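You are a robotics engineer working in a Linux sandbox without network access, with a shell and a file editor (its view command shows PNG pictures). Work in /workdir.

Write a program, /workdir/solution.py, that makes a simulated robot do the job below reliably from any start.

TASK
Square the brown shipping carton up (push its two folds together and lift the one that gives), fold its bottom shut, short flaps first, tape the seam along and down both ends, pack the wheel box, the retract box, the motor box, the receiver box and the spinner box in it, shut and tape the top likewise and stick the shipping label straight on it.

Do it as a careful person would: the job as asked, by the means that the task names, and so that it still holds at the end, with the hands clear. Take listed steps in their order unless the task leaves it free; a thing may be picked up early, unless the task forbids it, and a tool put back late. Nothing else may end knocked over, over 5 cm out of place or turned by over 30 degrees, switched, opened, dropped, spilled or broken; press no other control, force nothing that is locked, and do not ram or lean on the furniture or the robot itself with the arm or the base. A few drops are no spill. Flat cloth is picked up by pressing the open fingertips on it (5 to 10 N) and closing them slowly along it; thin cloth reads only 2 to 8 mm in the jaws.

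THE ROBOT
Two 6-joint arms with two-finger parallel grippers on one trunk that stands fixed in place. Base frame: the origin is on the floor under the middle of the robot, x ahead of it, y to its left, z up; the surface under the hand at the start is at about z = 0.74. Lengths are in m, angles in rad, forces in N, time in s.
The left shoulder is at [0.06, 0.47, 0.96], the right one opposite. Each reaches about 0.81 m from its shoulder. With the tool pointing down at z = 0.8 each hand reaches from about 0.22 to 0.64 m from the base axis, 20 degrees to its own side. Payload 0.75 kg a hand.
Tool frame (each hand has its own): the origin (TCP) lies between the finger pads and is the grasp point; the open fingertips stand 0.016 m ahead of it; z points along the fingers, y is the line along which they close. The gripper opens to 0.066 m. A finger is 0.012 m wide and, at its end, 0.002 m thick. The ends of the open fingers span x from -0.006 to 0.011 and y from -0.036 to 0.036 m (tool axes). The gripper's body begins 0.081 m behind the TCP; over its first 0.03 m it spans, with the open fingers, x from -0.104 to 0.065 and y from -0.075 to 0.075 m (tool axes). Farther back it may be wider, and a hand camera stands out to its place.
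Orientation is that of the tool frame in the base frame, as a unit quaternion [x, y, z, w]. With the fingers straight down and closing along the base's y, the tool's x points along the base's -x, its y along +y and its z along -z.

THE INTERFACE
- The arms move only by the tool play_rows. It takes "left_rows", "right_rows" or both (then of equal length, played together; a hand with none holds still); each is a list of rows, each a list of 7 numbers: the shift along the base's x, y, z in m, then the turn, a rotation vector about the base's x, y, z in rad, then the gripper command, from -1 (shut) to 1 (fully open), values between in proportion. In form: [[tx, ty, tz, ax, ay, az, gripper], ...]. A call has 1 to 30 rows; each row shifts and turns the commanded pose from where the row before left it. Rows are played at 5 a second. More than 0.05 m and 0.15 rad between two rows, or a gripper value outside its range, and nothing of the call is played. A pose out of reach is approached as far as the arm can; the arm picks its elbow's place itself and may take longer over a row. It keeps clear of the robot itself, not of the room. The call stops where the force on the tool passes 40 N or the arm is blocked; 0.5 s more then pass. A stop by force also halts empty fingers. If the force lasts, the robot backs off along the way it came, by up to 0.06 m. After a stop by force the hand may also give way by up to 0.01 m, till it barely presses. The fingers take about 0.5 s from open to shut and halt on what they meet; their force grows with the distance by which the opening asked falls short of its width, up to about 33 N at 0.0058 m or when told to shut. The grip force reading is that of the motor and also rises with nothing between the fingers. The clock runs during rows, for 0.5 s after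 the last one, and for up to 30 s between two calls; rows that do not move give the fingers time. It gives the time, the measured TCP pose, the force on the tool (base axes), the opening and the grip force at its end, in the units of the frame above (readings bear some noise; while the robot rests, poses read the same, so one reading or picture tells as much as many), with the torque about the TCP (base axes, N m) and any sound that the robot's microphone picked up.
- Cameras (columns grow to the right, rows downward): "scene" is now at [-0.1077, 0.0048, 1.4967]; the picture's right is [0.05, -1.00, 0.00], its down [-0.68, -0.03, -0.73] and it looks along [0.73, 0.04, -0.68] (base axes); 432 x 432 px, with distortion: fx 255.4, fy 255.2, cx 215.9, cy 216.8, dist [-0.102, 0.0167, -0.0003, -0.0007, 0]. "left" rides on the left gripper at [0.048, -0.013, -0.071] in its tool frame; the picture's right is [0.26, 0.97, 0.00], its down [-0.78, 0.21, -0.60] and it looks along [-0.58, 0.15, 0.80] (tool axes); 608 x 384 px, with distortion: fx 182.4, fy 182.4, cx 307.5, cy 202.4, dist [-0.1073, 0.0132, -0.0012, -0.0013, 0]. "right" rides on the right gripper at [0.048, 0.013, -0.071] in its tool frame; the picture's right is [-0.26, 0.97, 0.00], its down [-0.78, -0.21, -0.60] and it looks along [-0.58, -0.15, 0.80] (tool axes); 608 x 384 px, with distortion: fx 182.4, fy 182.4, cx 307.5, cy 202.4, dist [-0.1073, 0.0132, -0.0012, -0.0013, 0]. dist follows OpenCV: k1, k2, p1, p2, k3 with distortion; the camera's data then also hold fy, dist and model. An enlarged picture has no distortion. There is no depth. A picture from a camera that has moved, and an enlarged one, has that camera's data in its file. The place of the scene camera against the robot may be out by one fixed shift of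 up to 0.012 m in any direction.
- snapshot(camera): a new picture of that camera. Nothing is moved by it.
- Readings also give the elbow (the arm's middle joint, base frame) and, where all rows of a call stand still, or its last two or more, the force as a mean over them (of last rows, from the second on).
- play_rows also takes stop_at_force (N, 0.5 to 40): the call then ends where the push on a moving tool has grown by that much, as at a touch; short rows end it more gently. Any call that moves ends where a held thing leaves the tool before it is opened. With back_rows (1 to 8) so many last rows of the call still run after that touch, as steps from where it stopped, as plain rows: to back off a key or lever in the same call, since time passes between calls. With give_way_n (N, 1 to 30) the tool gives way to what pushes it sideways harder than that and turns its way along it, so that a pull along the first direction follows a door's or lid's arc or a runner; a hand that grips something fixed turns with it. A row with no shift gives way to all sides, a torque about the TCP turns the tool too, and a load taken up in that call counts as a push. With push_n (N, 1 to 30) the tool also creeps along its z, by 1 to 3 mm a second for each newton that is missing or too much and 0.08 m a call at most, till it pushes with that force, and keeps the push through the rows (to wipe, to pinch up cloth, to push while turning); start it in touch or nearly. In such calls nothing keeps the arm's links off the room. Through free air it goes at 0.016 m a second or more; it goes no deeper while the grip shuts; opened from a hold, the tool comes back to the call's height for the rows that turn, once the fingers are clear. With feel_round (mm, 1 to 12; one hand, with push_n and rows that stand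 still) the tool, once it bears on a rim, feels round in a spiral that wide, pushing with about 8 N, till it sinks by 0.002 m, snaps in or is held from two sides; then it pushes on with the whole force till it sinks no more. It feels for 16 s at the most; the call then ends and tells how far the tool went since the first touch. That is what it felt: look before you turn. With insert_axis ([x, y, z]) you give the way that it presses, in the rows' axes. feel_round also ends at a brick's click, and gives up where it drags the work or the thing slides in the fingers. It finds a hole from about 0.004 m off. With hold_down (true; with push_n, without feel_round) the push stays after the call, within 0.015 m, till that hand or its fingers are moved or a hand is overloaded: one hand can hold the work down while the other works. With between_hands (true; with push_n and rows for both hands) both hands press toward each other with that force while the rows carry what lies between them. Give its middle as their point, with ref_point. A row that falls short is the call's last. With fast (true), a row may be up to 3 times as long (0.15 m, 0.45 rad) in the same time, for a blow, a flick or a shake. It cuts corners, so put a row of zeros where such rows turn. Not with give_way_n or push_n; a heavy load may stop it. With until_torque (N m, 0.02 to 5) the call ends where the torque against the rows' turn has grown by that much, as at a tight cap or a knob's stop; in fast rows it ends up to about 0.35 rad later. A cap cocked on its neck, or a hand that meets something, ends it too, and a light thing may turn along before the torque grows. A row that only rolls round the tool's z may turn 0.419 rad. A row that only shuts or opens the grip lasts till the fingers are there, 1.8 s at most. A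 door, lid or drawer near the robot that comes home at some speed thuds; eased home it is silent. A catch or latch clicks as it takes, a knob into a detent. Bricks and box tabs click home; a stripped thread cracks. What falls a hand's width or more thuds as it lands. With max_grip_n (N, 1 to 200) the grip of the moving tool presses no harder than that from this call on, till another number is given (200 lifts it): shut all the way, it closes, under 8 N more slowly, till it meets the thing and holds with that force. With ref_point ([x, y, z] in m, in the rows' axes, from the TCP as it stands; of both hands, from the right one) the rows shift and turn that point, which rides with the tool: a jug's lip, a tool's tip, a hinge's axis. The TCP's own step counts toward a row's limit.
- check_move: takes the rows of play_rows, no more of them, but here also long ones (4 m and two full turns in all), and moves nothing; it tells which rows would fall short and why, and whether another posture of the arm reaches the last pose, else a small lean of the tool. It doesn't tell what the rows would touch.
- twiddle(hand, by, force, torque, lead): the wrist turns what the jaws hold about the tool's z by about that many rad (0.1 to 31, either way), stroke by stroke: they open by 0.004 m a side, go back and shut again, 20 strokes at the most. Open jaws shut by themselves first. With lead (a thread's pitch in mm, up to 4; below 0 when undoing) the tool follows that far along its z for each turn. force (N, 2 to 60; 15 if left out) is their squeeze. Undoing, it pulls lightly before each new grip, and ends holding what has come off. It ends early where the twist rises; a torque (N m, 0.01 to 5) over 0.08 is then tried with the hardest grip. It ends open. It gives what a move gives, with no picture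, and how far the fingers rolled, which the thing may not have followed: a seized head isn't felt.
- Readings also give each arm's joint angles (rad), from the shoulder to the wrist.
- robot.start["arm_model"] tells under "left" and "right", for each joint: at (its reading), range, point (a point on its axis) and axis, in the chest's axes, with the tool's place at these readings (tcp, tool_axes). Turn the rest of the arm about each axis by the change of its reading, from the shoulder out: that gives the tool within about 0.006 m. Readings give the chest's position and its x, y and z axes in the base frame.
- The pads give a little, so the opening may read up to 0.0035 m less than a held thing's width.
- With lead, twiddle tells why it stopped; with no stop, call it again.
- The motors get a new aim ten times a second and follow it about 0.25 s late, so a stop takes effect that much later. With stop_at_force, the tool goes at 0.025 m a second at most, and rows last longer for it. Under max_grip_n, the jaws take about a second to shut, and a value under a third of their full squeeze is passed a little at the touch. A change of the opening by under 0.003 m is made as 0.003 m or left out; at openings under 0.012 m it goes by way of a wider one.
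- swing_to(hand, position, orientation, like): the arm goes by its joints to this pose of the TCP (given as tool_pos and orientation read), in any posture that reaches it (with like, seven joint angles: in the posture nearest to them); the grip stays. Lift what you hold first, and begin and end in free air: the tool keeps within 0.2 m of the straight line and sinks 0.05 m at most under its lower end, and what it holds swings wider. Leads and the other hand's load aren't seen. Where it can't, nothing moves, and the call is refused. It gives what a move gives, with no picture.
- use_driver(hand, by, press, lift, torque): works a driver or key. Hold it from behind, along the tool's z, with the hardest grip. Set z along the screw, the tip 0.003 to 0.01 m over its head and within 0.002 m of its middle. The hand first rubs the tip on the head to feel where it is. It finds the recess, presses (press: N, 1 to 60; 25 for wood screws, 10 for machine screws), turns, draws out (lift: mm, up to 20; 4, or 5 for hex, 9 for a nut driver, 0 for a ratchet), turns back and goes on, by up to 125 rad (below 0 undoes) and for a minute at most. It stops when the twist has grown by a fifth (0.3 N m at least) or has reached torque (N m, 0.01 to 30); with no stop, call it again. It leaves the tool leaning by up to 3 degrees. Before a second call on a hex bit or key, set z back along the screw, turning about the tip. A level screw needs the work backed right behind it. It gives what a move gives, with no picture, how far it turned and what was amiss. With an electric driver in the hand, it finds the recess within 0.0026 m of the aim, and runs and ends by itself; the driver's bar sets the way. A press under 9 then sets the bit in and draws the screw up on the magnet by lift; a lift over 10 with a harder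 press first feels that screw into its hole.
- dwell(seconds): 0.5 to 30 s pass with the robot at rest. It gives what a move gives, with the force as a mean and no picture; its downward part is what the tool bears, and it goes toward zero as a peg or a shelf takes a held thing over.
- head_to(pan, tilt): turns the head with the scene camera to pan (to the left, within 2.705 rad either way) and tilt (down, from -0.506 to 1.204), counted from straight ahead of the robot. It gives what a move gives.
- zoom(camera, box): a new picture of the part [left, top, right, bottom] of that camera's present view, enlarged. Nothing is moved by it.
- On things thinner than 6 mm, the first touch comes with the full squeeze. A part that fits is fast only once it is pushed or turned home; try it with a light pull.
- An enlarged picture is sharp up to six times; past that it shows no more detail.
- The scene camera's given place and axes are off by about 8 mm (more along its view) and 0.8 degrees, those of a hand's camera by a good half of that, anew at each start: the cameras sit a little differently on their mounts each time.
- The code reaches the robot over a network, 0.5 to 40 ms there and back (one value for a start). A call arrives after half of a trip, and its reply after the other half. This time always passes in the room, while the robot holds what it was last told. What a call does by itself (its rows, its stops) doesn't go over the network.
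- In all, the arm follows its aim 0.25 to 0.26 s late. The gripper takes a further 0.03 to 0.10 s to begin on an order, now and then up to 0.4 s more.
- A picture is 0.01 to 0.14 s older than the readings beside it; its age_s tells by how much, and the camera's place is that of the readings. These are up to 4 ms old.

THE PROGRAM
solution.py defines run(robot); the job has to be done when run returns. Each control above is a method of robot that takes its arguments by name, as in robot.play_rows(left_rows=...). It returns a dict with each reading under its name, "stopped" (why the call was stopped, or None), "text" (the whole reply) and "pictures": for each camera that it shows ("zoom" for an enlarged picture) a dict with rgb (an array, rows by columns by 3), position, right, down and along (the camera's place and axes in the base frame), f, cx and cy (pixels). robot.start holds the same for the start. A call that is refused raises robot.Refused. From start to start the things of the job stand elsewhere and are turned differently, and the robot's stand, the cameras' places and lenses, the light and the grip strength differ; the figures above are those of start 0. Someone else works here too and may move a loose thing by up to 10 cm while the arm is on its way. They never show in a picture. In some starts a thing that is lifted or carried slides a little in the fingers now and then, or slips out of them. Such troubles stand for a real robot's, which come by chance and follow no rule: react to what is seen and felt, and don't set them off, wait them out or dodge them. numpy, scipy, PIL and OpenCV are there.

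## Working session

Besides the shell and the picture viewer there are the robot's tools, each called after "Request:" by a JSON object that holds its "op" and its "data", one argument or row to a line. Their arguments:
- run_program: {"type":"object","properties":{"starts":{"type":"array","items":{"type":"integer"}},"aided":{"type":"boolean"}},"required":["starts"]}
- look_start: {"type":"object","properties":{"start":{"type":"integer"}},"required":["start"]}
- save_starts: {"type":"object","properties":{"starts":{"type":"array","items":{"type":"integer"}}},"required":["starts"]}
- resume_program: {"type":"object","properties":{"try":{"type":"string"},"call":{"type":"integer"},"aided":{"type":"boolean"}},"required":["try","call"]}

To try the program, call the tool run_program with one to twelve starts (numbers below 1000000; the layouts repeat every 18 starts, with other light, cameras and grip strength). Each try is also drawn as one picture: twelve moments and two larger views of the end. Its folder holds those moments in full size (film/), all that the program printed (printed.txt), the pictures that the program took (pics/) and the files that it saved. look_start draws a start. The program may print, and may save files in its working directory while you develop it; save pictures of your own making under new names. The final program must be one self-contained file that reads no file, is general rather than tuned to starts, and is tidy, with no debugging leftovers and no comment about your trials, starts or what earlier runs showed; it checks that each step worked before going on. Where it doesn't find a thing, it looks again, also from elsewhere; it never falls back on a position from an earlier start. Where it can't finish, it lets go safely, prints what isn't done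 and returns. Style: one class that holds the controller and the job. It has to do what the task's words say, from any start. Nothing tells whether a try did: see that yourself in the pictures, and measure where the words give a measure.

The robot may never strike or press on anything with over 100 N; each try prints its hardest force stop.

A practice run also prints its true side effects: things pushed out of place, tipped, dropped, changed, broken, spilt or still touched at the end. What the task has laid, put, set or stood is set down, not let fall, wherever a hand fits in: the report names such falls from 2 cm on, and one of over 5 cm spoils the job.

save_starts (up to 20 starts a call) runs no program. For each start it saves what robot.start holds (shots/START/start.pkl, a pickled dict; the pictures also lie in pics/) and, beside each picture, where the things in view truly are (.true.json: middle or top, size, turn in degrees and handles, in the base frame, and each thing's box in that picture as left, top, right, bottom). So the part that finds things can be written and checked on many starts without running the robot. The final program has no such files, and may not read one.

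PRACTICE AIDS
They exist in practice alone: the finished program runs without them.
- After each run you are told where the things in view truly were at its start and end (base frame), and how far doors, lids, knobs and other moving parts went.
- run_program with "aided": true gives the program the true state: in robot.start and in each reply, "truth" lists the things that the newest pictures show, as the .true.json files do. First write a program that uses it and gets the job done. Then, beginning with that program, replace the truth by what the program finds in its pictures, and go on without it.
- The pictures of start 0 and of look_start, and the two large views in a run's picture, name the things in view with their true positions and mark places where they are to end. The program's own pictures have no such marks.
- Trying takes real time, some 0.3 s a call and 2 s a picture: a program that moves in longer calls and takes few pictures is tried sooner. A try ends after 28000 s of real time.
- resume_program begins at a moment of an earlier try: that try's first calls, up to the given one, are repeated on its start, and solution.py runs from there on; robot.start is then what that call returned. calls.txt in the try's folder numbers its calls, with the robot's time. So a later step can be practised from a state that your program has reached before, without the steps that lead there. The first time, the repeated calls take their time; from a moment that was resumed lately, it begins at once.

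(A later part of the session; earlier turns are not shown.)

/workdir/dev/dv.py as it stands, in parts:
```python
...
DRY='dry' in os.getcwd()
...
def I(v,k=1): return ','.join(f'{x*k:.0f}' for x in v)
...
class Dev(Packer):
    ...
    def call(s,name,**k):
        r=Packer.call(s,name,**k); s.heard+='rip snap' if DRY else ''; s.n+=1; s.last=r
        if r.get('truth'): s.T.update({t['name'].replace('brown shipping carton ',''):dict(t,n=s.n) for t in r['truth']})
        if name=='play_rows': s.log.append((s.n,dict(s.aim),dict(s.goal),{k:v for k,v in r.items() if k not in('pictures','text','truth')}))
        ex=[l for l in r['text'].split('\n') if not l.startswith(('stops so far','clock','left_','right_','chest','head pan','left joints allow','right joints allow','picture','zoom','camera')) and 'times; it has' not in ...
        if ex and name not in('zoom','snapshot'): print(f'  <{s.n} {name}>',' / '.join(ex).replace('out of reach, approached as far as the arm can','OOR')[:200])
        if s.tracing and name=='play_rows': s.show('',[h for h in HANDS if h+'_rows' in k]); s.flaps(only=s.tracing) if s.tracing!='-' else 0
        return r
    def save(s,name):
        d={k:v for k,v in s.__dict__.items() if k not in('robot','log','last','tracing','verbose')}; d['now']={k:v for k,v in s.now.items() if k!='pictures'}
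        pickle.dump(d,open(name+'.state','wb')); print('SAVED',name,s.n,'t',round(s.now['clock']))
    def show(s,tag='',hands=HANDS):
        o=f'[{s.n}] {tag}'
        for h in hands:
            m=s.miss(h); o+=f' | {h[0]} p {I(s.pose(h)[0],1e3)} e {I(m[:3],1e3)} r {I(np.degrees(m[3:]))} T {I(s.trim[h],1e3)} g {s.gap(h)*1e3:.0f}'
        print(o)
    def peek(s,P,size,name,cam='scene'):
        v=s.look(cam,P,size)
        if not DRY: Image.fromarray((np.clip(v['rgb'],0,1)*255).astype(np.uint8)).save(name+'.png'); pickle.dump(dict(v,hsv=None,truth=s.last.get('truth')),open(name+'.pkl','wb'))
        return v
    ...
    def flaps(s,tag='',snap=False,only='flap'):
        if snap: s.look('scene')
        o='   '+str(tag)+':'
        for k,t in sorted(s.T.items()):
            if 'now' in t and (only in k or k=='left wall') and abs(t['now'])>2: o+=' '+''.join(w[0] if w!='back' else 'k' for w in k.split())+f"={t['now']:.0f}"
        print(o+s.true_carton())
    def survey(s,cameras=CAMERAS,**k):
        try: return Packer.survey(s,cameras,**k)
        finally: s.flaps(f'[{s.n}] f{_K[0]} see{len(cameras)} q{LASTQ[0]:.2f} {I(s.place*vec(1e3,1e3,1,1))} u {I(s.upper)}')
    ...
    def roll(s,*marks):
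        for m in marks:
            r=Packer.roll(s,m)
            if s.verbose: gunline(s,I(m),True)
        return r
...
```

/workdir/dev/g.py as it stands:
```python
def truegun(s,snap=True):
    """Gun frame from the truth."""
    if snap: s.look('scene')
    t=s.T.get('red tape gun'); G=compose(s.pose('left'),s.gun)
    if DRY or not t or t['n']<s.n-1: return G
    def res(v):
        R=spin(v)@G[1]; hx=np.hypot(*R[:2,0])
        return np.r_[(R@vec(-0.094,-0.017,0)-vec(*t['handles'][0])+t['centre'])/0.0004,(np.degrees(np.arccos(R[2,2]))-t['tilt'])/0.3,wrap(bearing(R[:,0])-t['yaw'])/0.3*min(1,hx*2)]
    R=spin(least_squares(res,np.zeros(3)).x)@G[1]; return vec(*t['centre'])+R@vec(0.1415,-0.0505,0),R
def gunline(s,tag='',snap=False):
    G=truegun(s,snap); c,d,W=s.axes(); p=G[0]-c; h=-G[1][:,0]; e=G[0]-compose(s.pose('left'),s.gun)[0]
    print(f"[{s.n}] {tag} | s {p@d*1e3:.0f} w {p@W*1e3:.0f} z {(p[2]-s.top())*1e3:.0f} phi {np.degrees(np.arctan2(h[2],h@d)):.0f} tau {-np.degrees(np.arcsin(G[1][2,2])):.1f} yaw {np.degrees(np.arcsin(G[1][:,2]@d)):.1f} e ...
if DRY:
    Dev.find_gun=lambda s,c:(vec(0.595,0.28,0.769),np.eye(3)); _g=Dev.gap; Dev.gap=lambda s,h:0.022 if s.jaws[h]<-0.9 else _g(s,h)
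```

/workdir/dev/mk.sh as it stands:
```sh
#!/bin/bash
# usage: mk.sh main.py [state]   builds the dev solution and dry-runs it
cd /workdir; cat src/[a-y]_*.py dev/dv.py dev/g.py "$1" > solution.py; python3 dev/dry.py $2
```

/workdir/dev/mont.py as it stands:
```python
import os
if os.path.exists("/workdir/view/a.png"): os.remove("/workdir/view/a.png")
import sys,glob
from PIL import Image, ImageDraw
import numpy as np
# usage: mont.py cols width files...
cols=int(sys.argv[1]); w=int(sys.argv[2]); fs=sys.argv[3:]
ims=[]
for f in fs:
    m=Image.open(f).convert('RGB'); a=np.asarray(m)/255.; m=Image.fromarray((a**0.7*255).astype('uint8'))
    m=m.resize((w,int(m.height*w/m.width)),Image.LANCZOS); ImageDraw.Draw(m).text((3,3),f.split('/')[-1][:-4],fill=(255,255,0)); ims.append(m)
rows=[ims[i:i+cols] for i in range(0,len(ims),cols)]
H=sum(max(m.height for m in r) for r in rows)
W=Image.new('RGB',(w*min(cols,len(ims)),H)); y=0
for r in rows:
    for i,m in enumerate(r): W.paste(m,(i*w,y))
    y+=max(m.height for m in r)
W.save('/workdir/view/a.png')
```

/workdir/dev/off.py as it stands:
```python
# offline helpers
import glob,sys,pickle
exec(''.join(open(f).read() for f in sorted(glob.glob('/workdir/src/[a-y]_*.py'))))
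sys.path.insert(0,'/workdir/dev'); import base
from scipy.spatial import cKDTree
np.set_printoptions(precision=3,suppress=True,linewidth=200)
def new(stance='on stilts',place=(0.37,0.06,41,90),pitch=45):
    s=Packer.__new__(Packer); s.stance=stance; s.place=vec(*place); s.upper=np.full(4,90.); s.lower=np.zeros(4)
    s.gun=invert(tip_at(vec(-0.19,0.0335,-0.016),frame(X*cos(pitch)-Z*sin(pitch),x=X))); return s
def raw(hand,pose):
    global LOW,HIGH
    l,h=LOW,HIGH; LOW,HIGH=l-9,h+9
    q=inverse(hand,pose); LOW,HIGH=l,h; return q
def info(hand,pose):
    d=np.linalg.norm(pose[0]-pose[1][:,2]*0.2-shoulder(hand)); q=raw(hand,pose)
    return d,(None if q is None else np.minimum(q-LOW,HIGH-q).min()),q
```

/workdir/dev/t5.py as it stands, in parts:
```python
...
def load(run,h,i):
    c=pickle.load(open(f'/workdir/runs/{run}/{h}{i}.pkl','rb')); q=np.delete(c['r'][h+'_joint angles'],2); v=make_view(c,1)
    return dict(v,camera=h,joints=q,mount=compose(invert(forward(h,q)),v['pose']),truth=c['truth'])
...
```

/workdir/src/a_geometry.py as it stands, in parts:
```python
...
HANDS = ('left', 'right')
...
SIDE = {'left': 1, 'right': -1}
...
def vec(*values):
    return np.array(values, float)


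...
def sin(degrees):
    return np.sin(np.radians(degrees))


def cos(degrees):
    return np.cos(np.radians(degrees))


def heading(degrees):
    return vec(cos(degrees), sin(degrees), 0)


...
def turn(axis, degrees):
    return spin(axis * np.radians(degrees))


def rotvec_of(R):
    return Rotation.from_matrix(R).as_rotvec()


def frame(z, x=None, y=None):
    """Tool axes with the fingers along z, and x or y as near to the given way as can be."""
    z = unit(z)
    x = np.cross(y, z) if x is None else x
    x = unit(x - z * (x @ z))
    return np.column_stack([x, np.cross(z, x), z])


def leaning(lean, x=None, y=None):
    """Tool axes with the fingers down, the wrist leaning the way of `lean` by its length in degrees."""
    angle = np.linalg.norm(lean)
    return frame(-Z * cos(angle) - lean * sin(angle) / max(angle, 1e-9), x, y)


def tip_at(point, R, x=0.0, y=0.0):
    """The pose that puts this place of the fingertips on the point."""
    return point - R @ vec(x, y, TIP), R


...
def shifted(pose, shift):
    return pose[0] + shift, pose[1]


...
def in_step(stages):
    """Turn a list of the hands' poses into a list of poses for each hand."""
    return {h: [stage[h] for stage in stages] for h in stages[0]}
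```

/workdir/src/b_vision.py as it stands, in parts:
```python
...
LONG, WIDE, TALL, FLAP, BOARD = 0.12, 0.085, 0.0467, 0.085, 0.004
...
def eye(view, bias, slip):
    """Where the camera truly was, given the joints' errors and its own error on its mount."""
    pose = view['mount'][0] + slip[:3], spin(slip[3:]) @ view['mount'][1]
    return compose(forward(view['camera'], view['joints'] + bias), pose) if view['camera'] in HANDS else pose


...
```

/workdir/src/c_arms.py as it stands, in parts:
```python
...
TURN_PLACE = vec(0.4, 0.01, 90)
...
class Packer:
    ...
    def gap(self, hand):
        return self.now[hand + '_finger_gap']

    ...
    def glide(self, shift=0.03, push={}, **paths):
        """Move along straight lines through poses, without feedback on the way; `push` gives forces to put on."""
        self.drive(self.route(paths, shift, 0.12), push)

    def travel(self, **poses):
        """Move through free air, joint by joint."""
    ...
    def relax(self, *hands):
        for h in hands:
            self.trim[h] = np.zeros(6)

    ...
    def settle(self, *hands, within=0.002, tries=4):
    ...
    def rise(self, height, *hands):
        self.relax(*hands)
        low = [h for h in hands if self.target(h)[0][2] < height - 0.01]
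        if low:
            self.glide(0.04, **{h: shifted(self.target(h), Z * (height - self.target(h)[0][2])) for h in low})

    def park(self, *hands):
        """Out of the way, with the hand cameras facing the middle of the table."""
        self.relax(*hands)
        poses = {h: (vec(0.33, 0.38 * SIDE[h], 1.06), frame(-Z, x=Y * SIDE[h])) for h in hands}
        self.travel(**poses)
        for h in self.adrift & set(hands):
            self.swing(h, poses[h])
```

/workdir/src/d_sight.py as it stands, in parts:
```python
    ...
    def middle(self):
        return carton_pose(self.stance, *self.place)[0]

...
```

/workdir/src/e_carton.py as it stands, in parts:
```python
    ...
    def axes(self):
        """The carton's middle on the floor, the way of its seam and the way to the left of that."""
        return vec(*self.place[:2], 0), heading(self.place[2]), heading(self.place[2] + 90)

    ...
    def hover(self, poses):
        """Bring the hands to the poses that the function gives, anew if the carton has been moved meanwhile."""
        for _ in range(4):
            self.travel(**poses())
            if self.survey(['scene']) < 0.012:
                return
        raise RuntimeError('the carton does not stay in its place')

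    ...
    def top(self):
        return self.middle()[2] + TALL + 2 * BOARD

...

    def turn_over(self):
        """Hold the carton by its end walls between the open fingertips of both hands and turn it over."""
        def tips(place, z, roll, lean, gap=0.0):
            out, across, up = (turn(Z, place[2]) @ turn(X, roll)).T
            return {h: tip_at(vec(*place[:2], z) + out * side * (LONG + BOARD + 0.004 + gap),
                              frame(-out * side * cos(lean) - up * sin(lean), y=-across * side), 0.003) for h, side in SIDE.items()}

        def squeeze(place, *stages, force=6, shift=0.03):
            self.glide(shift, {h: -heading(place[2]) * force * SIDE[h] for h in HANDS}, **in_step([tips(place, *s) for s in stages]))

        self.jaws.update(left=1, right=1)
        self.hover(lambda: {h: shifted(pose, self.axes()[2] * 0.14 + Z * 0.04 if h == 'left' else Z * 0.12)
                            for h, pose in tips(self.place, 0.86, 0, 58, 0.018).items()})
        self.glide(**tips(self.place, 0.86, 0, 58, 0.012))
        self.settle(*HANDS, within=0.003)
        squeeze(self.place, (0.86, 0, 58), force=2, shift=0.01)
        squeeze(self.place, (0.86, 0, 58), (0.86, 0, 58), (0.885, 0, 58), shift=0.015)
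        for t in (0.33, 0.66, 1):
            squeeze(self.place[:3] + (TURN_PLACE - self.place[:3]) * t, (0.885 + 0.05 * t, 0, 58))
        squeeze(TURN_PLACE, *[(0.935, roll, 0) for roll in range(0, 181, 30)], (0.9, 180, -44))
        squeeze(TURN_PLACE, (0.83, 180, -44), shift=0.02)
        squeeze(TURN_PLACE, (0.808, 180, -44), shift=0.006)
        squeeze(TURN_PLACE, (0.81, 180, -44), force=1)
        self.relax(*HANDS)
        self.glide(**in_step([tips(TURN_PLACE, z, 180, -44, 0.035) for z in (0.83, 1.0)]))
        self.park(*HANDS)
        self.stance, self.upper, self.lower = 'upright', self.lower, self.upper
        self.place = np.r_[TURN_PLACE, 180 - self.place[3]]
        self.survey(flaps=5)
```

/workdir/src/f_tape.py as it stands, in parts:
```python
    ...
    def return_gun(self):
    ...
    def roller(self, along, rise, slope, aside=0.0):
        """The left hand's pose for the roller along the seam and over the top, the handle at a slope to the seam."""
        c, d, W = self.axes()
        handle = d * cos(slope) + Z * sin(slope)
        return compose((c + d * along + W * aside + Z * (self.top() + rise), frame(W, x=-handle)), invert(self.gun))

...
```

```bash
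cd /workdir; cat > dev/q1.py <<'E'
exec(open('/workdir/dev/off.py').read())
import pickle
g=pickle.load(open('/workdir/runs/049_start5/taped.state','rb'))
st=pickle.load(open('/workdir/runs/047_start5/end.state','rb'))
print(st['place'],st['gun'][0],np.degrees(rotvec_of(st['gun'][1])))
for stance in ('on stilts','upright'):
  for place in ((0.37,0.06,41,90),(0.38,0.05,39,90),(0.35,0.06,45,90),(0.35,0.04,50,90),(0.35,0.02,55,90),(0.34,0.0,60,90)):
    s=new(stance,place); s.gun=st['gun']
    o=f'{stance} {place}'
    for m in ((-0.136,-0.046,122),(-0.11,0.012,110),(0.136,-0.05,35),(0.136,-0.05,28),(0.136,-0.05,20),(0.136,-0.05,10)):
        d,mg,q=info('left',s.roller(*m)); o+=f' | {d:.3f} {mg if mg is None else round(mg,2)}'
    print(o)
E
python3 dev/q1.py
```

```text
[ 0.381  0.052 39.056 88.608] [0.132 0.034 0.154] [-163.114   -0.78   -73.327]
on stilts (0.37, 0.06, 41, 90) | 0.579 0.5 | 0.569 0.75 | 0.549 0.56 | 0.559 0.45 | 0.570 0.32 | 0.582 0.16
on stilts (0.38, 0.05, 39, 90) | 0.577 0.52 | 0.569 0.75 | 0.573 0.45 | 0.583 0.32 | 0.594 0.17 | 0.606 None
on stilts (0.35, 0.06, 45, 90) | 0.603 0.28 | 0.586 0.64 | 0.504 0.74 | 0.513 0.64 | 0.522 0.52 | 0.532 0.37
on stilts (0.35, 0.04, 50, 90) | 0.649 None | 0.624 None | 0.473 0.85 | 0.478 0.75 | 0.485 0.64 | 0.494 0.5
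on stilts (0.35, 0.02, 55, 90) | 0.694 None | 0.663 None | 0.440 0.95 | 0.443 0.86 | 0.447 0.75 | 0.454 0.6
on stilts (0.34, 0.0, 60, 90) | 0.738 None | 0.701 None | 0.399 1.08 | 0.397 1.0 | 0.398 0.88 | 0.402 0.73
upright (0.37, 0.06, 41, 90) | 0.556 0.47 | 0.530 0.77 | 0.533 0.47 | 0.548 0.35 | 0.565 0.21 | 0.585 0.0
upright (0.38, 0.05, 39, 90) | 0.553 0.49 | 0.531 0.77 | 0.557 0.38 | 0.572 0.25 | 0.589 0.07 | 0.609 None
upright (0.35, 0.06, 45, 90) | 0.581 0.35 | 0.548 0.7 | 0.486 0.63 | 0.500 0.52 | 0.516 0.38 | 0.536 0.21
upright (0.35, 0.04, 50, 90) | 0.628 None | 0.589 0.46 | 0.453 0.72 | 0.465 0.62 | 0.479 0.49 | 0.497 0.32
upright (0.35, 0.02, 55, 90) | 0.674 None | 0.630 None | 0.419 0.82 | 0.428 0.71 | 0.440 0.58 | 0.458 0.42
upright (0.34, 0.0, 60, 90) | 0.720 None | 0.670 None | 0.376 0.93 | 0.381 0.83 | 0.390 0.69 | 0.406 0.52
```

```bash
cd /workdir; cat >> dev/g.py <<'E'
def runno(): return 0 if DRY else int(os.getcwd().split('/')[-1][:3])
E
cat > dev/m4.py <<'E'
def main(robot,S):
    s=Dev(robot,'047_start5/end'); S.append(s); s.verbose=True; v=runno()%2; print('variant',v,os.getcwd())
    if v==0:
        s.roll((125,12,42,0,-5),(137,2,32,0,-3),(137,-14,26,-2,-1),(136,-24,25,-3.5,0),(136,-50,25,-3.5,0))
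    else:
        s.roll((125,12,48,0,-5),(136,2,42,-1,-3),(136,-14,37,-3,-1),(136,-24,35,-4.5,0),(136,-50,35,-4.5,0))
    s.roll((138,-50,48,-3.5,0),(170,-45,55,0,0))
    s.glide(left=[s.roller(0.17, 0.03, 65), s.roller(0.12, 0.03, 75, 0.17)])
    s.rise(s.top() + 0.06, 'right'); s.park('right'); s.return_gun(); s.save('taped')
    c,d,W=s.axes(); s.jaws['left']=1
    s.travel(left=(c+d*0.2+W*0.03+Z*1.02,leaning(W*25-d*10,x=d))); s.glide(left=(c+d*0.2+W*0.03+Z*0.93,leaning(W*25-d*10,x=d))); s.peek(c+d*0.124+Z*0.9,0.15,'a0','left'); s.rise(1.02,'left'); s.park('left')
    s.peek(s.middle(),0.4,'a1'); s.save('parked')
E
dev/mk.sh dev/m4.py 047_start5/end 2>&1 | tail -3
```

```text
TypeError: 'NoneType' object is not subscriptable

dry ok 238
```

Request:
{"op": "resume_program", "data": {
  "try": "047_start5",
  "call": 221,
  "aided": true
}}

```text
start 5: the program ran to its end; ended at 265 s after 17 calls; force stops 0; side effects: tape gun is still touched; picture: runs/050_start5/film.png
truly, at the start (base frame, m): wheel box middle [0.549, -0.226, 0.755], turned 5.0 degrees; brown shipping carton inside top [0.39, 0.105, 0.828], turned -90.0 degrees; retract box middle [0.455, -0.412, 0.756], turned -5.0 degrees; motor box middle [0.296, -0.28, 0.76], turned 18.0 degrees; receiver box middle [0.636, -0.187, 0.752], turned 76.0 degrees; spinner box middle [0.356, -0.363, 0.761], turned -173.0 degrees; shipping label middle [0.52, 0.465, 0.815], turned -90.0 degrees; brown shipping carton left wall middle [0.435, 0.14, 0.749], turned to 2.0 degrees (shut 90.0, open 0.0); brown shipping carton left bottom flap middle [0.345, 0.14, 0.749], turned to 0.0 degrees (shut 90.0, open 0.0); brown shipping carton front bottom flap middle [0.341, 0.105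, 0.742], turned to 0.0 degrees (shut 90.0, open 0.0); brown shipping carton left top flap middle [0.525, 0.14, 0.749], turned to 0.0 degrees (shut 90.0, open 0.0); red tape gun middle [0.454, 0.33, 0.769], turned 0.0 degrees; brown shipping carton back bottom flap middle [0.341, -0.065, 0.752], turned to 0.0 degrees (shut 90.0, open 0.0); brown shipping carton back wall middle [0.435, -0.065, 0.752], turned to 178.0 degrees (shut 90.0, open 0.0); brown shipping carton back top flap middle [0.529, -0.065, 0.752], turned to 0.0 degrees (shut 90.0, open 0.0); label feeder middle [0.546, 0.465, 0.777], turned -90.0 degrees
truly, at the end (base frame, m): brown shipping carton middle [0.321, 0.116, 0.876], turned -139.0 degrees; wheel box middle [0.547, -0.229, 0.755], turned 6.0 degrees; brown shipping carton inside top [0.378, 0.05, 0.921], turned -139.0 degrees; retract box middle [0.455, -0.412, 0.756], turned -5.0 degrees; motor box middle [0.296, -0.28, 0.76], turned 18.0 degrees; receiver box middle [0.636, -0.187, 0.752], turned 76.0 degrees; spinner box middle [0.356, -0.363, 0.761], turned -173.0 degrees; shipping label middle [0.52, 0.465, 0.815], turned -90.0 degrees; red tape gun middle [0.358, 0.252, 1.119], turned -119.0 degrees; brown shipping carton left bottom flap middle [0.435, 0.101, 0.922], turned to 91.3 degrees (shut 90.0, open 0.0); brown shipping carton front bottom flap middle [0.349, 0.084, 0.929], turned to 87.0 degrees (shut 90.0, open 0.0); brown shipping carton left wall middle [0.468, 0.128, 0.876], turned to 88.0 degrees (shut 90.0, open 0.0); brown shipping carton back bottom flap middle [0.402, 0.013, 0.929], turned to 87.0 degrees (shut 90.0, open 0.0); brown shipping carton right bottom flap middle [0.317, -0.004, 0.923], turned to 89.7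 degrees (shut 90.0, open 0.0); brown shipping carton right wall middle [0.283, -0.031, 0.876], turned to 88.0 degrees (shut 90.0, open 0.0); brown shipping carton back wall middle [0.43, -0.019, 0.876], turned to 92.0 degrees (shut 90.0, open 0.0)
truly, parts that move: brown shipping carton left wall turns from 90 (shut) to 0 (open) degrees: 2 at the start, 2 to 88 on the way, 88 at the end; brown shipping carton left bottom flap turns from 90 (shut) to 0 (open) degrees: 0 at the start, 0 to 91.3 on the way, 91.3 at the end; brown shipping carton front bottom flap turns from 90 (shut) to 0 (open) degrees: 0 at the start, 0 to 87 on the way, 87 at the end; brown shipping carton left top flap turns from 90 (shut) to 0 (open) degrees: 0 at the start, 0 to 0 on the way, 0 at the end; brown shipping carton back bottom flap turns from 90 (shut) to 0 (open) degrees: 0 at the start, 0 to 87 on the way, 87 at the end; brown shipping carton back wall turns from 90 (shut) to 0 (open) degrees: 178 at the start, 92 to 178 on the way, 92 at the end; brown shipping carton back top flap turns from 90 (shut) to 0 (open) degrees: 0 at the start, 0 to 0 on the way, 0 at the end; brown shipping carton right bottom flap turns from 90 (shut) to 0 (open) degrees: 89.7 at the start, 89.7 to 89.7 on the way, 89.7 at the end
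```

```bash
cd /workdir; cat dev/last.sh; grep -v '^\s*$' runs/050_start5/printed.txt | cut -c1-160; grep -n "gun_place\|return_gun" dev/m*.py | head
```

```text
#!/bin/bash
# usage: last.sh [cols width pics...]  prints all tries of the last call
n=$(ls /workdir/runs | tail -1 | cut -d_ -f1)
for d in $(ls -d /workdir/runs/${n}_* | sort -V); do echo "== $d"; grep -v '^ *$' $d/printed.txt | cut -c1-200; done
true
variant 0 /workdir/runs/050_start5
[223] 125,12,42,0,-5 | s 131 w -4 z 10 phi 43 tau 0.9 yaw -2.5 err 4,-10,4 g 22
[225] 137,2,32,0,-3 | s 140 w -7 z 3 phi 33 tau -0.1 yaw -3.4 err 3,-10,3 g 22
[227] 137,-14,26,-2,-1 | s 129 w -7 z 2 phi 25 tau -1.0 yaw -3.2 err 3,-9,4 g 22
[229] 136,-24,25,-4,0 | s 131 w -7 z 1 phi 21 tau -3.0 yaw -4.9 err 4,-8,3 g 22
  <230 play_rows> heard: rip
[231] 136,-50,25,-4,0 | s 131 w -4 z -2 phi 14 tau -6.0 yaw -6.3 err -3,-6,19 g 23
  <232 play_rows> heard: snap
[233] 138,-50,48,-4,0 | s 131 w -4 z -51 phi 51 tau -0.1 yaw -2.4 err 19,-11,-6 g 23
[235] 170,-45,55,0,0 | s 183 w -7 z -45 phi 60 tau 0.9 yaw -4.6 err 20,-10,-2 g 23
 1132, in run
    try: main(robot,S)
         ~~~~^^^^^^^^^
  File "solution.py", line 1159, in main
    s.rise(s.top() + 0.06, 'right'); s.park('right'); s.return_gun(); s.save('taped')
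                                                      ~~~~~~~~~~~~^^
  File "solution.py", line 971, in return_gun
    pose = compose(self.gun_place, GUN_GRASP)
  File "solution.py", line 137, in compose
    return a[0] + a[1] @ b[0], a[1] @ b[1]
           ~^^^
TypeError: 'NoneType' object is not subscriptable
dev/m4.py:9:    s.rise(s.top() + 0.06, 'right'); s.park('right'); s.return_gun(); s.save('taped')
```

```bash
cd /workdir; cat > dev/m4.py <<'E'
def main(robot,S):
    s=Dev(robot,'047_start5/end'); S.append(s); s.verbose=True; v=runno()%2; print('variant',v,os.getcwd())
    s.gun_place=(vec(0.5955,0.2795,0.769),np.eye(3))
    if v==1:
        s.roll((125,12,42,0,-5),(142,2,32,1,-2),(142,-16,26,0,0),(136,-18,25,-3.5,0),(136,-30,25,-3.5,0),(136,-40,25,-3.5,0),(136,-50,25,-3.5,0))
    else:
        s.roll((125,12,48,0,-5),(142,2,42,1,-2),(142,-16,37,0,0),(136,-18,35,-4.5,0),(136,-30,35,-4.5,0),(136,-40,35,-4.5,0),(136,-50,35,-4.5,0))
    s.roll((138,-50,48,-3.5,0),(170,-45,55,0,0))
    s.glide(left=[s.roller(0.17, 0.03, 65), s.roller(0.12, 0.03, 75, 0.17)])
    s.rise(s.top() + 0.06, 'right'); s.park('right'); s.return_gun(); s.save('taped')
    c,d,W=s.axes(); s.jaws['left']=1
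    s.travel(left=(c+d*0.2+W*0.03+Z*1.02,leaning(W*25-d*10,x=d))); s.glide(left=(c+d*0.2+W*0.03+Z*0.93,leaning(W*25-d*10,x=d))); s.peek(c+d*0.124+Z*0.9,0.15,'a0','left'); s.rise(1.02,'left'); s.park('left')
    s.peek(s.middle(),0.4,'a1'); s.save('parked')
E
dev/mk.sh dev/m4.py 047_start5/end 2>&1 | tail -3
```

```text
DRY 243 left q [ 0.59  0.19  2.34 -0.98  0.29 -1.69] [ 0.63  0.28  2.41 -1.76  0.35 -0.86]
dry ok 254
```

Request:
{"op": "resume_program", "data": {
  "try": "047_start5",
  "call": 221,
  "aided": true
}}

```text
start 5: the program ran to its end; ended at 252 s after 7 calls; force stops 1, the hardest at 40 N; side effects: spares carton back bottom is still touched; tape gun is still touched; picture: runs/051_start5/film.png
truly, at the start (base frame, m): wheel box middle [0.549, -0.226, 0.755], turned 5.0 degrees; brown shipping carton inside top [0.39, 0.105, 0.828], turned -90.0 degrees; retract box middle [0.455, -0.412, 0.756], turned -5.0 degrees; motor box middle [0.296, -0.28, 0.76], turned 18.0 degrees; receiver box middle [0.636, -0.187, 0.752], turned 76.0 degrees; spinner box middle [0.356, -0.363, 0.761], turned -173.0 degrees; shipping label middle [0.52, 0.465, 0.815], turned -90.0 degrees; brown shipping carton left wall middle [0.435, 0.14, 0.749], turned to 2.0 degrees (shut 90.0, open 0.0); brown shipping carton left bottom flap middle [0.345, 0.14, 0.749], turned to 0.0 degrees (shut 90.0, open 0.0); brown shipping carton front bottom flap middle [0.341, 0.105, 0.742], turned to 0.0 degrees (shut 90.0, open 0.0); brown shipping carton left top flap middle [0.525, 0.14, 0.749], turned to 0.0 degrees (shut 90.0, open 0.0); red tape gun middle [0.454, 0.33, 0.769], turned 0.0 degrees; brown shipping carton back bottom flap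 middle [0.341, -0.065, 0.752], turned to 0.0 degrees (shut 90.0, open 0.0); brown shipping carton back wall middle [0.435, -0.065, 0.752], turned to 178.0 degrees (shut 90.0, open 0.0); brown shipping carton back top flap middle [0.529, -0.065, 0.752], turned to 0.0 degrees (shut 90.0, open 0.0); label feeder middle [0.546, 0.465, 0.777], turned -90.0 degrees
truly, at the end (base frame, m): brown shipping carton middle [0.327, 0.119, 0.876], turned -141.0 degrees; wheel box middle [0.547, -0.229, 0.755], turned 6.0 degrees; brown shipping carton inside top [0.382, 0.051, 0.921], turned -141.0 degrees; retract box middle [0.455, -0.412, 0.756], turned -5.0 degrees; motor box middle [0.296, -0.28, 0.76], turned 18.0 degrees; receiver box middle [0.636, -0.187, 0.752], turned 76.0 degrees; spinner box middle [0.356, -0.363, 0.761], turned -173.0 degrees; shipping label middle [0.52, 0.465, 0.815], turned -90.0 degrees; brown shipping carton back bottom flap middle [0.405, 0.014, 0.929], turned to 87.0 degrees (shut 90.0, open 0.0); brown shipping carton back wall middle [0.432, -0.02, 0.876], turned to 92.0 degrees (shut 90.0, open 0.0); red tape gun middle [0.571, 0.201, 1.002], turned -138.0 degrees; brown shipping carton right bottom flap middle [0.32, -0.001, 0.923], turned to 89.7 degrees (shut 90.0, open 0.0); brown shipping carton front bottom flap middle [0.354, 0.085, 0.929], turned to 87.0 degrees (shut 90.0, open 0.0); brown shipping carton left bottom flap middle [0.44, 0.1, 0.922], turned to 91.3 degrees (shut 90.0, open 0.0); brown shipping carton right wall middle [0.285, -0.027, 0.876], turned to 88.0 degrees (shut 90.0, open 0.0); brown shipping carton left wall middle [0.474, 0.126, 0.876], turned to 88.0 degrees (shut 90.0, open 0.0)
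truly, parts that move: brown shipping carton left wall turns from 90 (shut) to 0 (open) degrees: 2 at the start, 2 to 88 on the way, 88 at the end; brown shipping carton left bottom flap turns from 90 (shut) to 0 (open) degrees: 0 at the start, 0 to 91.3 on the way, 91.3 at the end; brown shipping carton front bottom flap turns from 90 (shut) to 0 (open) degrees: 0 at the start, 0 to 87 on the way, 87 at the end; brown shipping carton left top flap turns from 90 (shut) to 0 (open) degrees: 0 at the start, 0 to 0 on the way, 0 at the end; brown shipping carton back bottom flap turns from 90 (shut) to 0 (open) degrees: 0 at the start, 0 to 87 on the way, 87 at the end; brown shipping carton back wall turns from 90 (shut) to 0 (open) degrees: 178 at the start, 92 to 178 on the way, 92 at the end; brown shipping carton back top flap turns from 90 (shut) to 0 (open) degrees: 0 at the start, 0 to 0 on the way, 0 at the end; brown shipping carton right bottom flap turns from 90 (shut) to 0 (open) degrees: 89.7 at the start, 89.7 to 89.7 on the way, 89.7 at the end
```

```bash
cd /workdir; dev/last.sh; d=$(ls -d runs/* | tail -1); python3 dev/mont.py 2 450 $d/a0.png $d/a1.png
```

```text
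== /workdir/runs/051_start5
variant 1 /workdir/runs/051_start5
[223] 125,12,42,0,-5 | s 131 w -4 z 10 phi 43 tau 0.9 yaw -2.5 err 4,-10,4 g 22
[225] 142,2,32,1,-2 | s 151 w -7 z 6 phi 33 tau -0.0 yaw -4.0 err 3,-9,5 g 22
[227] 142,-16,26,0,0 | s 141 w -7 z -5 phi 25 tau -1.0 yaw -3.5 err 3,-7,3 g 22
  <228 play_rows> heard: rip / stopped in row 1 (left hand): the force on the tool passed its limit at 40 N (the readings are from after the stop); the commanded pose is now the measured one
^^^^^^^^^^^^^^^^^^^^^^^^^^^^^^^^^^^^^^^^^^^^^
  File "solution.py", line 449, in glide
    self.drive(self.route(paths, shift, 0.12), push)
    ~~~~~~~~~~^^^^^^^^^^^^^^^^^^^^^^^^^^^^^^^^^^^^^^
  File "solution.py", line 432, in drive
    raise RuntimeError(f'a move was cut short ({reply["stopped"]})')
RuntimeError: a move was cut short (stopped in row 1 (left hand): the force on the tool passed its limit at 40 N (the readings are from after the stop); the commanded pose is now the measured one)Traceback (most recent call last):
  File "/workdir/dev/mont.py", line 10, in <module>
    m=Image.open(f).convert('RGB'); a=np.asarray(m)/255.; m=Image.fromarray((a**0.7*255).astype('uint8'))
      ~~~~~~~~~~^^^
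    fp = builtins.open(filename, "rb")
FileNotFoundError: [Errno 2] No such file or directory: 'runs/051_start5/a0.png'
```

View /workdir/view/a.png

```text
The path /workdir/view/a.png does not exist. Please provide a valid path.
```

```bash
cd /workdir; cat > dev/m4.py <<'E'
def main(robot,S):
    s=Dev(robot,'047_start5/end'); S.append(s); s.verbose=True
    s.gun_place=(vec(0.5955,0.2795,0.769),np.eye(3))
    s.roll((125,12,48,0,-5),(142,2,42,1,-2),(142,-18,34,0,0),(136,-20,30,-3,0),(136,-30,29,-3,0),(136,-40,29,-3,0),(136,-50,29,-3,0))
    s.roll((138,-50,36,-3,0),(138,-50,42,-3,0),(138,-50,48,-3,0),(170,-45,55,0,0))
    s.glide(left=[s.roller(0.17, 0.03, 65), s.roller(0.12, 0.03, 75, 0.17)])
    s.rise(s.top() + 0.06, 'right'); s.park('right'); s.return_gun(); s.save('taped')
    c,d,W=s.axes(); s.jaws['left']=1
    s.travel(left=(c+d*0.2+W*0.03+Z*1.02,leaning(W*25-d*10,x=d))); s.glide(left=(c+d*0.2+W*0.03+Z*0.93,leaning(W*25-d*10,x=d))); s.peek(c+d*0.124+Z*0.9,0.15,'a0','left'); s.rise(1.02,'left'); s.park('left')
    s.peek(s.middle(),0.4,'a1'); s.save('parked')
E
dev/mk.sh dev/m4.py 047_start5/end 2>&1 | tail -1
```

```text
dry ok 258
```

Request:
{"op": "resume_program", "data": {
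  "try": "047_start5",
  "call": 221,
  "aided": true
}}

```text
start 5: the program ran to its end; ended at 292 s after 39 calls; force stops 0; side effects: none; picture: runs/052_start5/film.png
truly, at the start (base frame, m): wheel box middle [0.549, -0.226, 0.755], turned 5.0 degrees; brown shipping carton inside top [0.39, 0.105, 0.828], turned -90.0 degrees; retract box middle [0.455, -0.412, 0.756], turned -5.0 degrees; motor box middle [0.296, -0.28, 0.76], turned 18.0 degrees; receiver box middle [0.636, -0.187, 0.752], turned 76.0 degrees; spinner box middle [0.356, -0.363, 0.761], turned -173.0 degrees; shipping label middle [0.52, 0.465, 0.815], turned -90.0 degrees; brown shipping carton left wall middle [0.435, 0.14, 0.749], turned to 2.0 degrees (shut 90.0, open 0.0); brown shipping carton left bottom flap middle [0.345, 0.14, 0.749], turned to 0.0 degrees (shut 90.0, open 0.0); brown shipping carton front bottom flap middle [0.341, 0.105, 0.742], turned to 0.0 degrees (shut 90.0, open 0.0); brown shipping carton left top flap middle [0.525, 0.14, 0.749], turned to 0.0 degrees (shut 90.0, open 0.0); red tape gun middle [0.454, 0.33, 0.769], turned 0.0 degrees; brown shipping carton back bottom flap middle [0.341, -0.065, 0.752], turned to 0.0 degrees (shut 90.0, open 0.0); brown shipping carton back wall middle [0.435, -0.065, 0.752], turned to 178.0 degrees (shut 90.0, open 0.0); brown shipping carton back top flap middle [0.529, -0.065, 0.752], turned to 0.0 degrees (shut 90.0, open 0.0); label feeder middle [0.546, 0.465, 0.777], turned -90.0 degrees
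truly, at the end (base frame, m): brown shipping carton middle [0.327, 0.118, 0.876], turned -141.0 degrees; wheel box middle [0.547, -0.229, 0.755], turned 6.0 degrees; brown shipping carton inside top [0.381, 0.05, 0.921], turned -141.0 degrees; retract box middle [0.455, -0.412, 0.756], turned -5.0 degrees; motor box middle [0.296, -0.28, 0.76], turned 18.0 degrees; receiver box middle [0.636, -0.187, 0.752], turned 76.0 degrees; spinner box middle [0.356, -0.363, 0.761], turned -173.0 degrees; shipping label middle [0.52, 0.465, 0.815], turned -90.0 degrees; brown shipping carton front bottom flap middle [0.354, 0.084, 0.929], turned to 87.0 degrees (shut 90.0, open 0.0); brown shipping carton left bottom flap middle [0.44, 0.099, 0.922], turned to 91.3 degrees (shut 90.0, open 0.0); red tape gun middle [0.459, 0.331, 0.769], turned 1.0 degrees; brown shipping carton left wall middle [0.474, 0.125, 0.876], turned to 88.0 degrees (shut 90.0, open 0.0); label feeder middle [0.546, 0.465, 0.777], turned -90.0 degrees; brown shipping carton front top flap middle [0.327, 0.117, 0.783], turned to 0.6 degrees (shut 90.0, open 0.0); brown shipping carton back bottom flap middle [0.405, 0.013, 0.929], turned to 87.0 degrees (shut 90.0, open 0.0); brown shipping carton left top flap middle [0.475, 0.126, 0.787], turned to -1.1 degrees (shut 90.0, open 0.0)
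truly, parts that move: brown shipping carton left wall turns from 90 (shut) to 0 (open) degrees: 2 at the start, 2 to 88 on the way, 88 at the end; brown shipping carton left bottom flap turns from 90 (shut) to 0 (open) degrees: 0 at the start, 0 to 91.3 on the way, 91.3 at the end; brown shipping carton front bottom flap turns from 90 (shut) to 0 (open) degrees: 0 at the start, 0 to 87 on the way, 87 at the end; brown shipping carton left top flap turns from 90 (shut) to 0 (open) degrees: 0 at the start, -1.1 to 0 on the way, -1.1 at the end; brown shipping carton back bottom flap turns from 90 (shut) to 0 (open) degrees: 0 at the start, 0 to 87 on the way, 87 at the end; brown shipping carton back wall turns from 90 (shut) to 0 (open) degrees: 178 at the start, 92 to 178 on the way, 92 at the end; brown shipping carton back top flap turns from 90 (shut) to 0 (open) degrees: 0 at the start, 0 to 0 on the way, 0 at the end; brown shipping carton right bottom flap turns from 90 (shut) to 0 (open) degrees: 89.7 at the start, 89.7 to 89.7 on the way, 89.7 at the end
```

```bash
cd /workdir; dev/last.sh; d=$(ls -d runs/* | tail -1); python3 dev/mont.py 2 450 $d/a0.png $d/a1.png; grep -i -o '.\{80\}tape.\{100\}' shots/0/pics/*scene*.true.json | head -3
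```

```text
== /workdir/runs/052_start5
[223] 125,12,48,0,-5 | s 130 w -3 z 12 phi 49 tau 1.1 yaw -2.6 err 1,-10,5 g 22
[225] 142,2,42,1,-2 | s 151 w -6 z 6 phi 43 tau 1.0 yaw -3.9 err 3,-10,4 g 22
[227] 142,-18,34,0,0 | s 141 w -7 z -4 phi 33 tau 0.0 yaw -3.7 err 3,-9,4 g 22
  <228 play_rows> heard: rip
[229] 136,-20,30,-3,0 | s 135 w -7 z -16 phi 33 tau -1.1 yaw -3.9 err 11,-11,-5 g 22
[231] 136,-30,29,-3,0 | s 133 w -9 z -24 phi 31 tau -0.9 yaw -4.2 err 10,-12,-5 g 22
[233] 136,-40,29,-3,0 | s 134 w -10 z -37 phi 31 tau -1.0 yaw -4.5 err 10,-13,-5 g 22
[235] 136,-50,29,-3,0 | s 135 w -9 z -48 phi 31 tau -0.9 yaw -4.2 err 11,-12,-6 g 22
[237] 138,-50,36,-3,0 | s 134 w -6 z -50 phi 38 tau -0.8 yaw -4.0 err 11,-12,-4 g 22
[239] 138,-50,42,-3,0 | s 135 w -7 z -49 phi 44 tau 0.1 yaw -3.6 err 12,-13,-3 g 22
  <240 play_rows> heard: snap
[241] 138,-50,48,-3,0 | s 137 w -6 z -48 phi 50 tau 1.0 yaw -3.5 err 13,-12,-3 g 22
[243] 170,-45,55,0,0 | s 177 w -8 z -44 phi 58 tau 2.0 yaw -3.8 err 12,-12,-2 g 22
SAVED taped 254 t 286
SAVED parked 260 t 292
t": [0.463, 0.144, 0.742], "now": 0.0, "shut_open": [90.0, 0.0]}, {"name": "red tape gun", "centre": [0.454, 0.33, 0.769], "size": [0.307, 0.125, 0.058], "yaw": 0.0, "tilt": 0, "foot_t
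```

View /workdir/view/a.png

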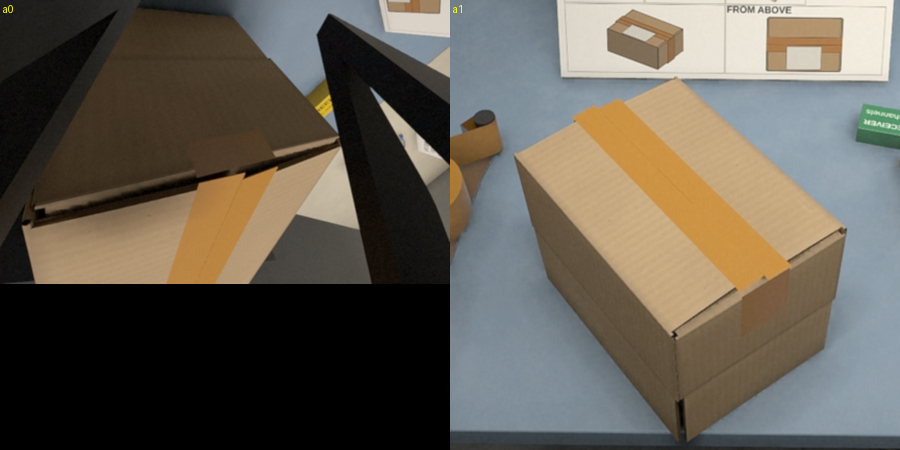

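```bash
cd /workdir; python3 - <<'E'
import re
p='src/e_carton.py'; s=open(p).read()
i=s.index('    def turn_over(self):')
s=s[:i]+'''    def turn_over(self):
        """Hold the carton by its end walls between the open fingertips of both hands and turn it over."""
        def tips(place, z, roll, lean, gap=0.0):
            poses = {}
            for h, side in SIDE.items():
                out, across, up = (turn(Z, place[2]) @ turn(X, roll - 20 * (h == 'left'))).T
                R = frame(-out * side * cos(lean) - up * sin(lean), y=-across * side)
                poses[h] = tip_at(vec(*place[:2], z) + out * side * (LONG + BOARD + 0.004 + gap), R, 0.003)
            return poses

        def squeeze(place, *stages, force=9, shift=0.03):
            self.glide(shift, {h: -heading(place[2]) * force * SIDE[h] for h in HANDS}, **in_step([tips(place, *s) for s in stages]))

        self.jaws.update(left=1, right=1)
        self.hover(lambda: {h: shifted(pose, Z * 0.13) for h, pose in tips(self.place, 0.864, 0, 55, 0.018).items()})
        self.glide(**tips(self.place, 0.864, 0, 55, 0.012))
        self.settle(*HANDS, within=0.003)
        squeeze(self.place, (0.864, 0, 55), force=2, shift=0.01)
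        squeeze(self.place, (0.864, 0, 55), (0.864, 0, 55), force=6)
        squeeze(self.place, (0.864, 0, 55), (0.864, 0, 55), (0.89, 0, 55), shift=0.015)
        for t in np.linspace(0, 1, 7)[1:]:
            squeeze(self.place[:3] + (TURN_PLACE - self.place[:3]) * t, (0.89 + 0.045 * t, 0, 55))
        squeeze(TURN_PLACE, (0.935, 0, 0))
        for roll in (45, 90, 135, 180):
            squeeze(TURN_PLACE, (0.935, roll, 0))
        squeeze(TURN_PLACE, (0.9, 180, -44))
        squeeze(TURN_PLACE, (0.83, 180, -44), shift=0.02)
        squeeze(TURN_PLACE, (0.804, 180, -44), shift=0.006)
        squeeze(TURN_PLACE, (0.806, 180, -44), force=1)
        self.relax(*HANDS)
        self.glide(**in_step([tips(TURN_PLACE, z, 180, -44, 0.035) for z in (0.83, 1.0)]))
        self.park(*HANDS)
        self.stance, self.upper, self.lower = 'upright', self.lower, self.upper
        self.place = np.r_[TURN_PLACE, 180 - self.place[3]]
        self.survey(flaps=5)
'''
open(p,'w').write(s)
p='dev/dv.py'; s=open(p).read()
s=s.replace("if s.tracing and name=='play_rows': s.show('',[h for h in HANDS if h+'_rows' in k]); s.flaps(only=s.tracing) if s.tracing!='-' else 0",
"if s.tracing and name=='play_rows':\n            s.show('',[h for h in HANDS if h+'_rows' in k])\n            if s.tracing!='-': s.flaps(only=s.tracing,snap=True)")
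s=s.replace("r {I(np.degrees(m[3:]))} T {I(s.trim[h],1e3)} g {s.gap(h)*1e3:.0f}'","r {I(np.degrees(m[3:]))}'+(f' T {I(s.trim[h],1e3)}' if abs(s.trim[h]).max()>0.03 else '')+f' g {s.gap(h)*1e3:.0f}'")
open(p,'w').write(s)
E
cat > dev/m5.py <<'E'
def main(robot,S):
    s=Dev(robot,'052_start5/parked'); S.append(s)
    s.tracing='top'; s.turn_over(); s.tracing=''; s.save('turned'); s.peek(s.middle(),0.4,'a2')
E
dev/mk.sh dev/m5.py 052_start5/parked 2>&1 | grep -i 'dry\|error'; cat dev/dry.py | head -50
```

```text
dry ok 317
# kinematic dry run of solution.py: ideal tracking, static truth
import sys,runpy,pickle,numpy as np,os
sys.path.insert(0,'/workdir/dev'); import base
from scipy.spatial.transform import Rotation as Rot
from scipy.spatial import cKDTree
os.makedirs('/tmp/dry_start5',exist_ok=True); os.chdir('/tmp/dry_start5')
G=runpy.run_path('/workdir/solution.py'); ik,fk,margin=base.ik,base.fk,base.margin
class Mock:
    Refused=RuntimeError
    def __init__(m,path):
        st=pickle.load(open('/workdir/shots/5/start.pkl','rb')); m.pics=st['pictures']; m.r={k:v for k,v in st.items()}; d={}
        if path: d=pickle.load(open('/workdir/runs/'+path+'.state','rb')); m.r.update(d.get('r',d.get('now')))
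        globals()['d0']=d; m.start=dict(m.r); m.n=d.get('n',0); m.worst=(9,0)
        m.aim=d.get('aim') or {h:(np.array(m.r[h+'_tool_pos']),Rot.from_quat(m.r[h+'_orientation']).as_matrix()) for h in('left','right')}
    def rep(m,**k): m.n+=1; return dict(m.r,text='',stopped=None,**k)
    def put(m,h,p,R,near=None):
        m.aim[h]=p,R
        q=np.delete(m.r[h+'_joint angles'],2) if near is None else near; c=ik(h,p,R)
        if not c: P('DRY unreachable',m.n,h,p); return
        q2=min(c,key=lambda x:np.abs(x-q).sum())
        if margin(q2)<0.03 or (near is None and np.abs(q2-q).max()>0.7): P('DRY',m.n,h,'q',q.round(2),q2.round(2))
        m.r[h+'_joint angles']=list(np.insert(q2,2,0)); m.r[h+'_tool_pos']=list(p); m.r[h+'_orientation']=list(Rot.from_matrix(R).as_quat())
    def check(m):
        Q={h:base.armpts(h,np.delete(m.r[h+'_joint angles'],2)+(d0.get('bias') or {h:0})[h],m.r[h+'_finger_gap']) for h in('left','right')}
        d=cKDTree(Q['left']).query(Q['right'])[0].min()
        if d<0.025 and (m.worst[0]>d+0.005 or m.worst[1]<m.n-3): P('DRY near',m.n,round(d,3)); m.worst=(d,m.n)
    def play_rows(m,**k):
        for i in range(30):
            for h,r in [(h,k[h+'_rows'][i]) for h in('left','right') if len(k.get(h+'_rows',[]))>i]:
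                if np.linalg.norm(r[:3])>0.05 or np.linalg.norm(r[3:6])>0.15: P('DRY long row',m.n,h,np.round(r,3))
                m.put(h,m.aim[h][0]+r[:3],Rot.from_rotvec(r[3:6]).as_matrix()@m.aim[h][1])
                m.r[h+'_finger_gap']=max(0.004,(r[6]+1)*0.033)
                m.check()
        return m.rep()
    def swing_to(m,hand,position,orientation,like): m.put(hand,np.array(position),Rot.from_quat(orientation).as_matrix(),np.delete(like,2)); return m.rep()
    def snapshot(m,camera): return dict(m.rep(),pictures={camera:m.pics[camera]})
    def zoom(m,camera,box): return dict(m.rep(),pictures={'zoom':m.pics[camera]})
    def __getattr__(m,n): return lambda **k:m.rep()
import builtins; P=builtins.print
builtins.print=lambda *a,**k: P(*a,**k) if a and str(a[0]).startswith('DRY') else None
m=Mock(sys.argv[1] if len(sys.argv)>1 else None); G['main'].__globals__['learn_off']=True
G['Packer'].learn_load=lambda s,h:None
G['run'](m); P('dry ok',m.n)
```

Request:
{"op": "resume_program", "data": {
  "try": "052_start5",
  "call": 260,
  "aided": true
}}

```text
start 5: the program ran to its end; ended at 321 s after 41 calls; force stops 1, the hardest at 48 N; side effects: spares carton back bottom is still touched; picture: runs/053_start5/film.png
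truly, at the start (base frame, m): wheel box middle [0.549, -0.226, 0.755], turned 5.0 degrees; brown shipping carton inside top [0.39, 0.105, 0.828], turned -90.0 degrees; retract box middle [0.455, -0.412, 0.756], turned -5.0 degrees; motor box middle [0.296, -0.28, 0.76], turned 18.0 degrees; receiver box middle [0.636, -0.187, 0.752], turned 76.0 degrees; spinner box middle [0.356, -0.363, 0.761], turned -173.0 degrees; shipping label middle [0.52, 0.465, 0.815], turned -90.0 degrees; brown shipping carton left wall middle [0.435, 0.14, 0.749], turned to 2.0 degrees (shut 90.0, open 0.0); brown shipping carton left bottom flap middle [0.345, 0.14, 0.749], turned to 0.0 degrees (shut 90.0, open 0.0); brown shipping carton front bottom flap middle [0.341, 0.105, 0.742], turned to 0.0 degrees (shut 90.0, open 0.0); brown shipping carton left top flap middle [0.525, 0.14, 0.749], turned to 0.0 degrees (shut 90.0, open 0.0); red tape gun middle [0.454, 0.33, 0.769], turned 0.0 degrees; brown shipping carton back bottom flap middle [0.341, -0.065, 0.752], turned to 0.0 degrees (shut 90.0, open 0.0); brown shipping carton back wall middle [0.435, -0.065, 0.752], turned to 178.0 degrees (shut 90.0, open 0.0); brown shipping carton back top flap middle [0.529, -0.065, 0.752], turned to 0.0 degrees (shut 90.0, open 0.0); label feeder middle [0.546, 0.465, 0.777], turned -90.0 degrees
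truly, at the end (base frame, m): brown shipping carton middle [0.209, -0.014, 0.872], turned -83.0 degrees; wheel box middle [0.547, -0.229, 0.755], turned 6.0 degrees; brown shipping carton inside top [0.295, -0.003, 0.917], turned -83.0 degrees; retract box middle [0.455, -0.412, 0.756], turned -5.0 degrees; motor box middle [0.296, -0.28, 0.76], turned 18.0 degrees; receiver box middle [0.636, -0.187, 0.752], turned 76.0 degrees; spinner box middle [0.356, -0.363, 0.761], turned -173.0 degrees; shipping label middle [0.52, 0.465, 0.815], turned -90.0 degrees; brown shipping carton right bottom flap middle [0.307, -0.083, 0.92], turned to 89.7 degrees (shut 90.0, open 0.0); brown shipping carton right wall middle [0.312, -0.126, 0.873], turned to 88.1 degrees (shut 90.0, open 0.0); brown shipping carton back bottom flap middle [0.339, -0.003, 0.926], turned to 87.2 degrees (shut 90.0, open 0.0); brown shipping carton left bottom flap middle [0.284, 0.072, 0.919], turned to 90.6 degrees (shut 90.0, open 0.0); brown shipping carton back wall middle [0.382, 0.003, 0.873], turned to 91.9 degrees (shut 90.0, open 0.0); brown shipping carton left wall middle [0.28, 0.115, 0.873], turned to 88.1 degrees (shut 90.0, open 0.0); brown shipping carton front bottom flap middle [0.252, -0.008, 0.926], turned to 86.9 degrees (shut 90.0, open 0.0); brown shipping carton right top flap middle [0.312, -0.126, 0.783], turned to 1.0 degrees (shut 90.0, open 0.0)
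truly, parts that move: brown shipping carton left wall turns from 90 (shut) to 0 (open) degrees: 2 at the start, 2 to 88.1 on the way, 88.1 at the end; brown shipping carton left bottom flap turns from 90 (shut) to 0 (open) degrees: 0 at the start, 0 to 91.3 on the way, 90.6 at the end; brown shipping carton front bottom flap turns from 90 (shut) to 0 (open) degrees: 0 at the start, 0 to 87 on the way, 86.9 at the end; brown shipping carton left top flap turns from 90 (shut) to 0 (open) degrees: 0 at the start, -1.1 to 0 on the way, -1.1 at the end; brown shipping carton back bottom flap turns from 90 (shut) to 0 (open) degrees: 0 at the start, 0 to 87.2 on the way, 87.2 at the end; brown shipping carton back wall turns from 90 (shut) to 0 (open) degrees: 178 at the start, 91.9 to 178 on the way, 91.9 at the end; brown shipping carton back top flap turns from 90 (shut) to 0 (open) degrees: 0 at the start, 0 to 0 on the way, 0 at the end; brown shipping carton right bottom flap turns from 90 (shut) to 0 (open) degrees: 89.7 at the start, 89.7 to 89.7 on the way, 89.7 at the end
```

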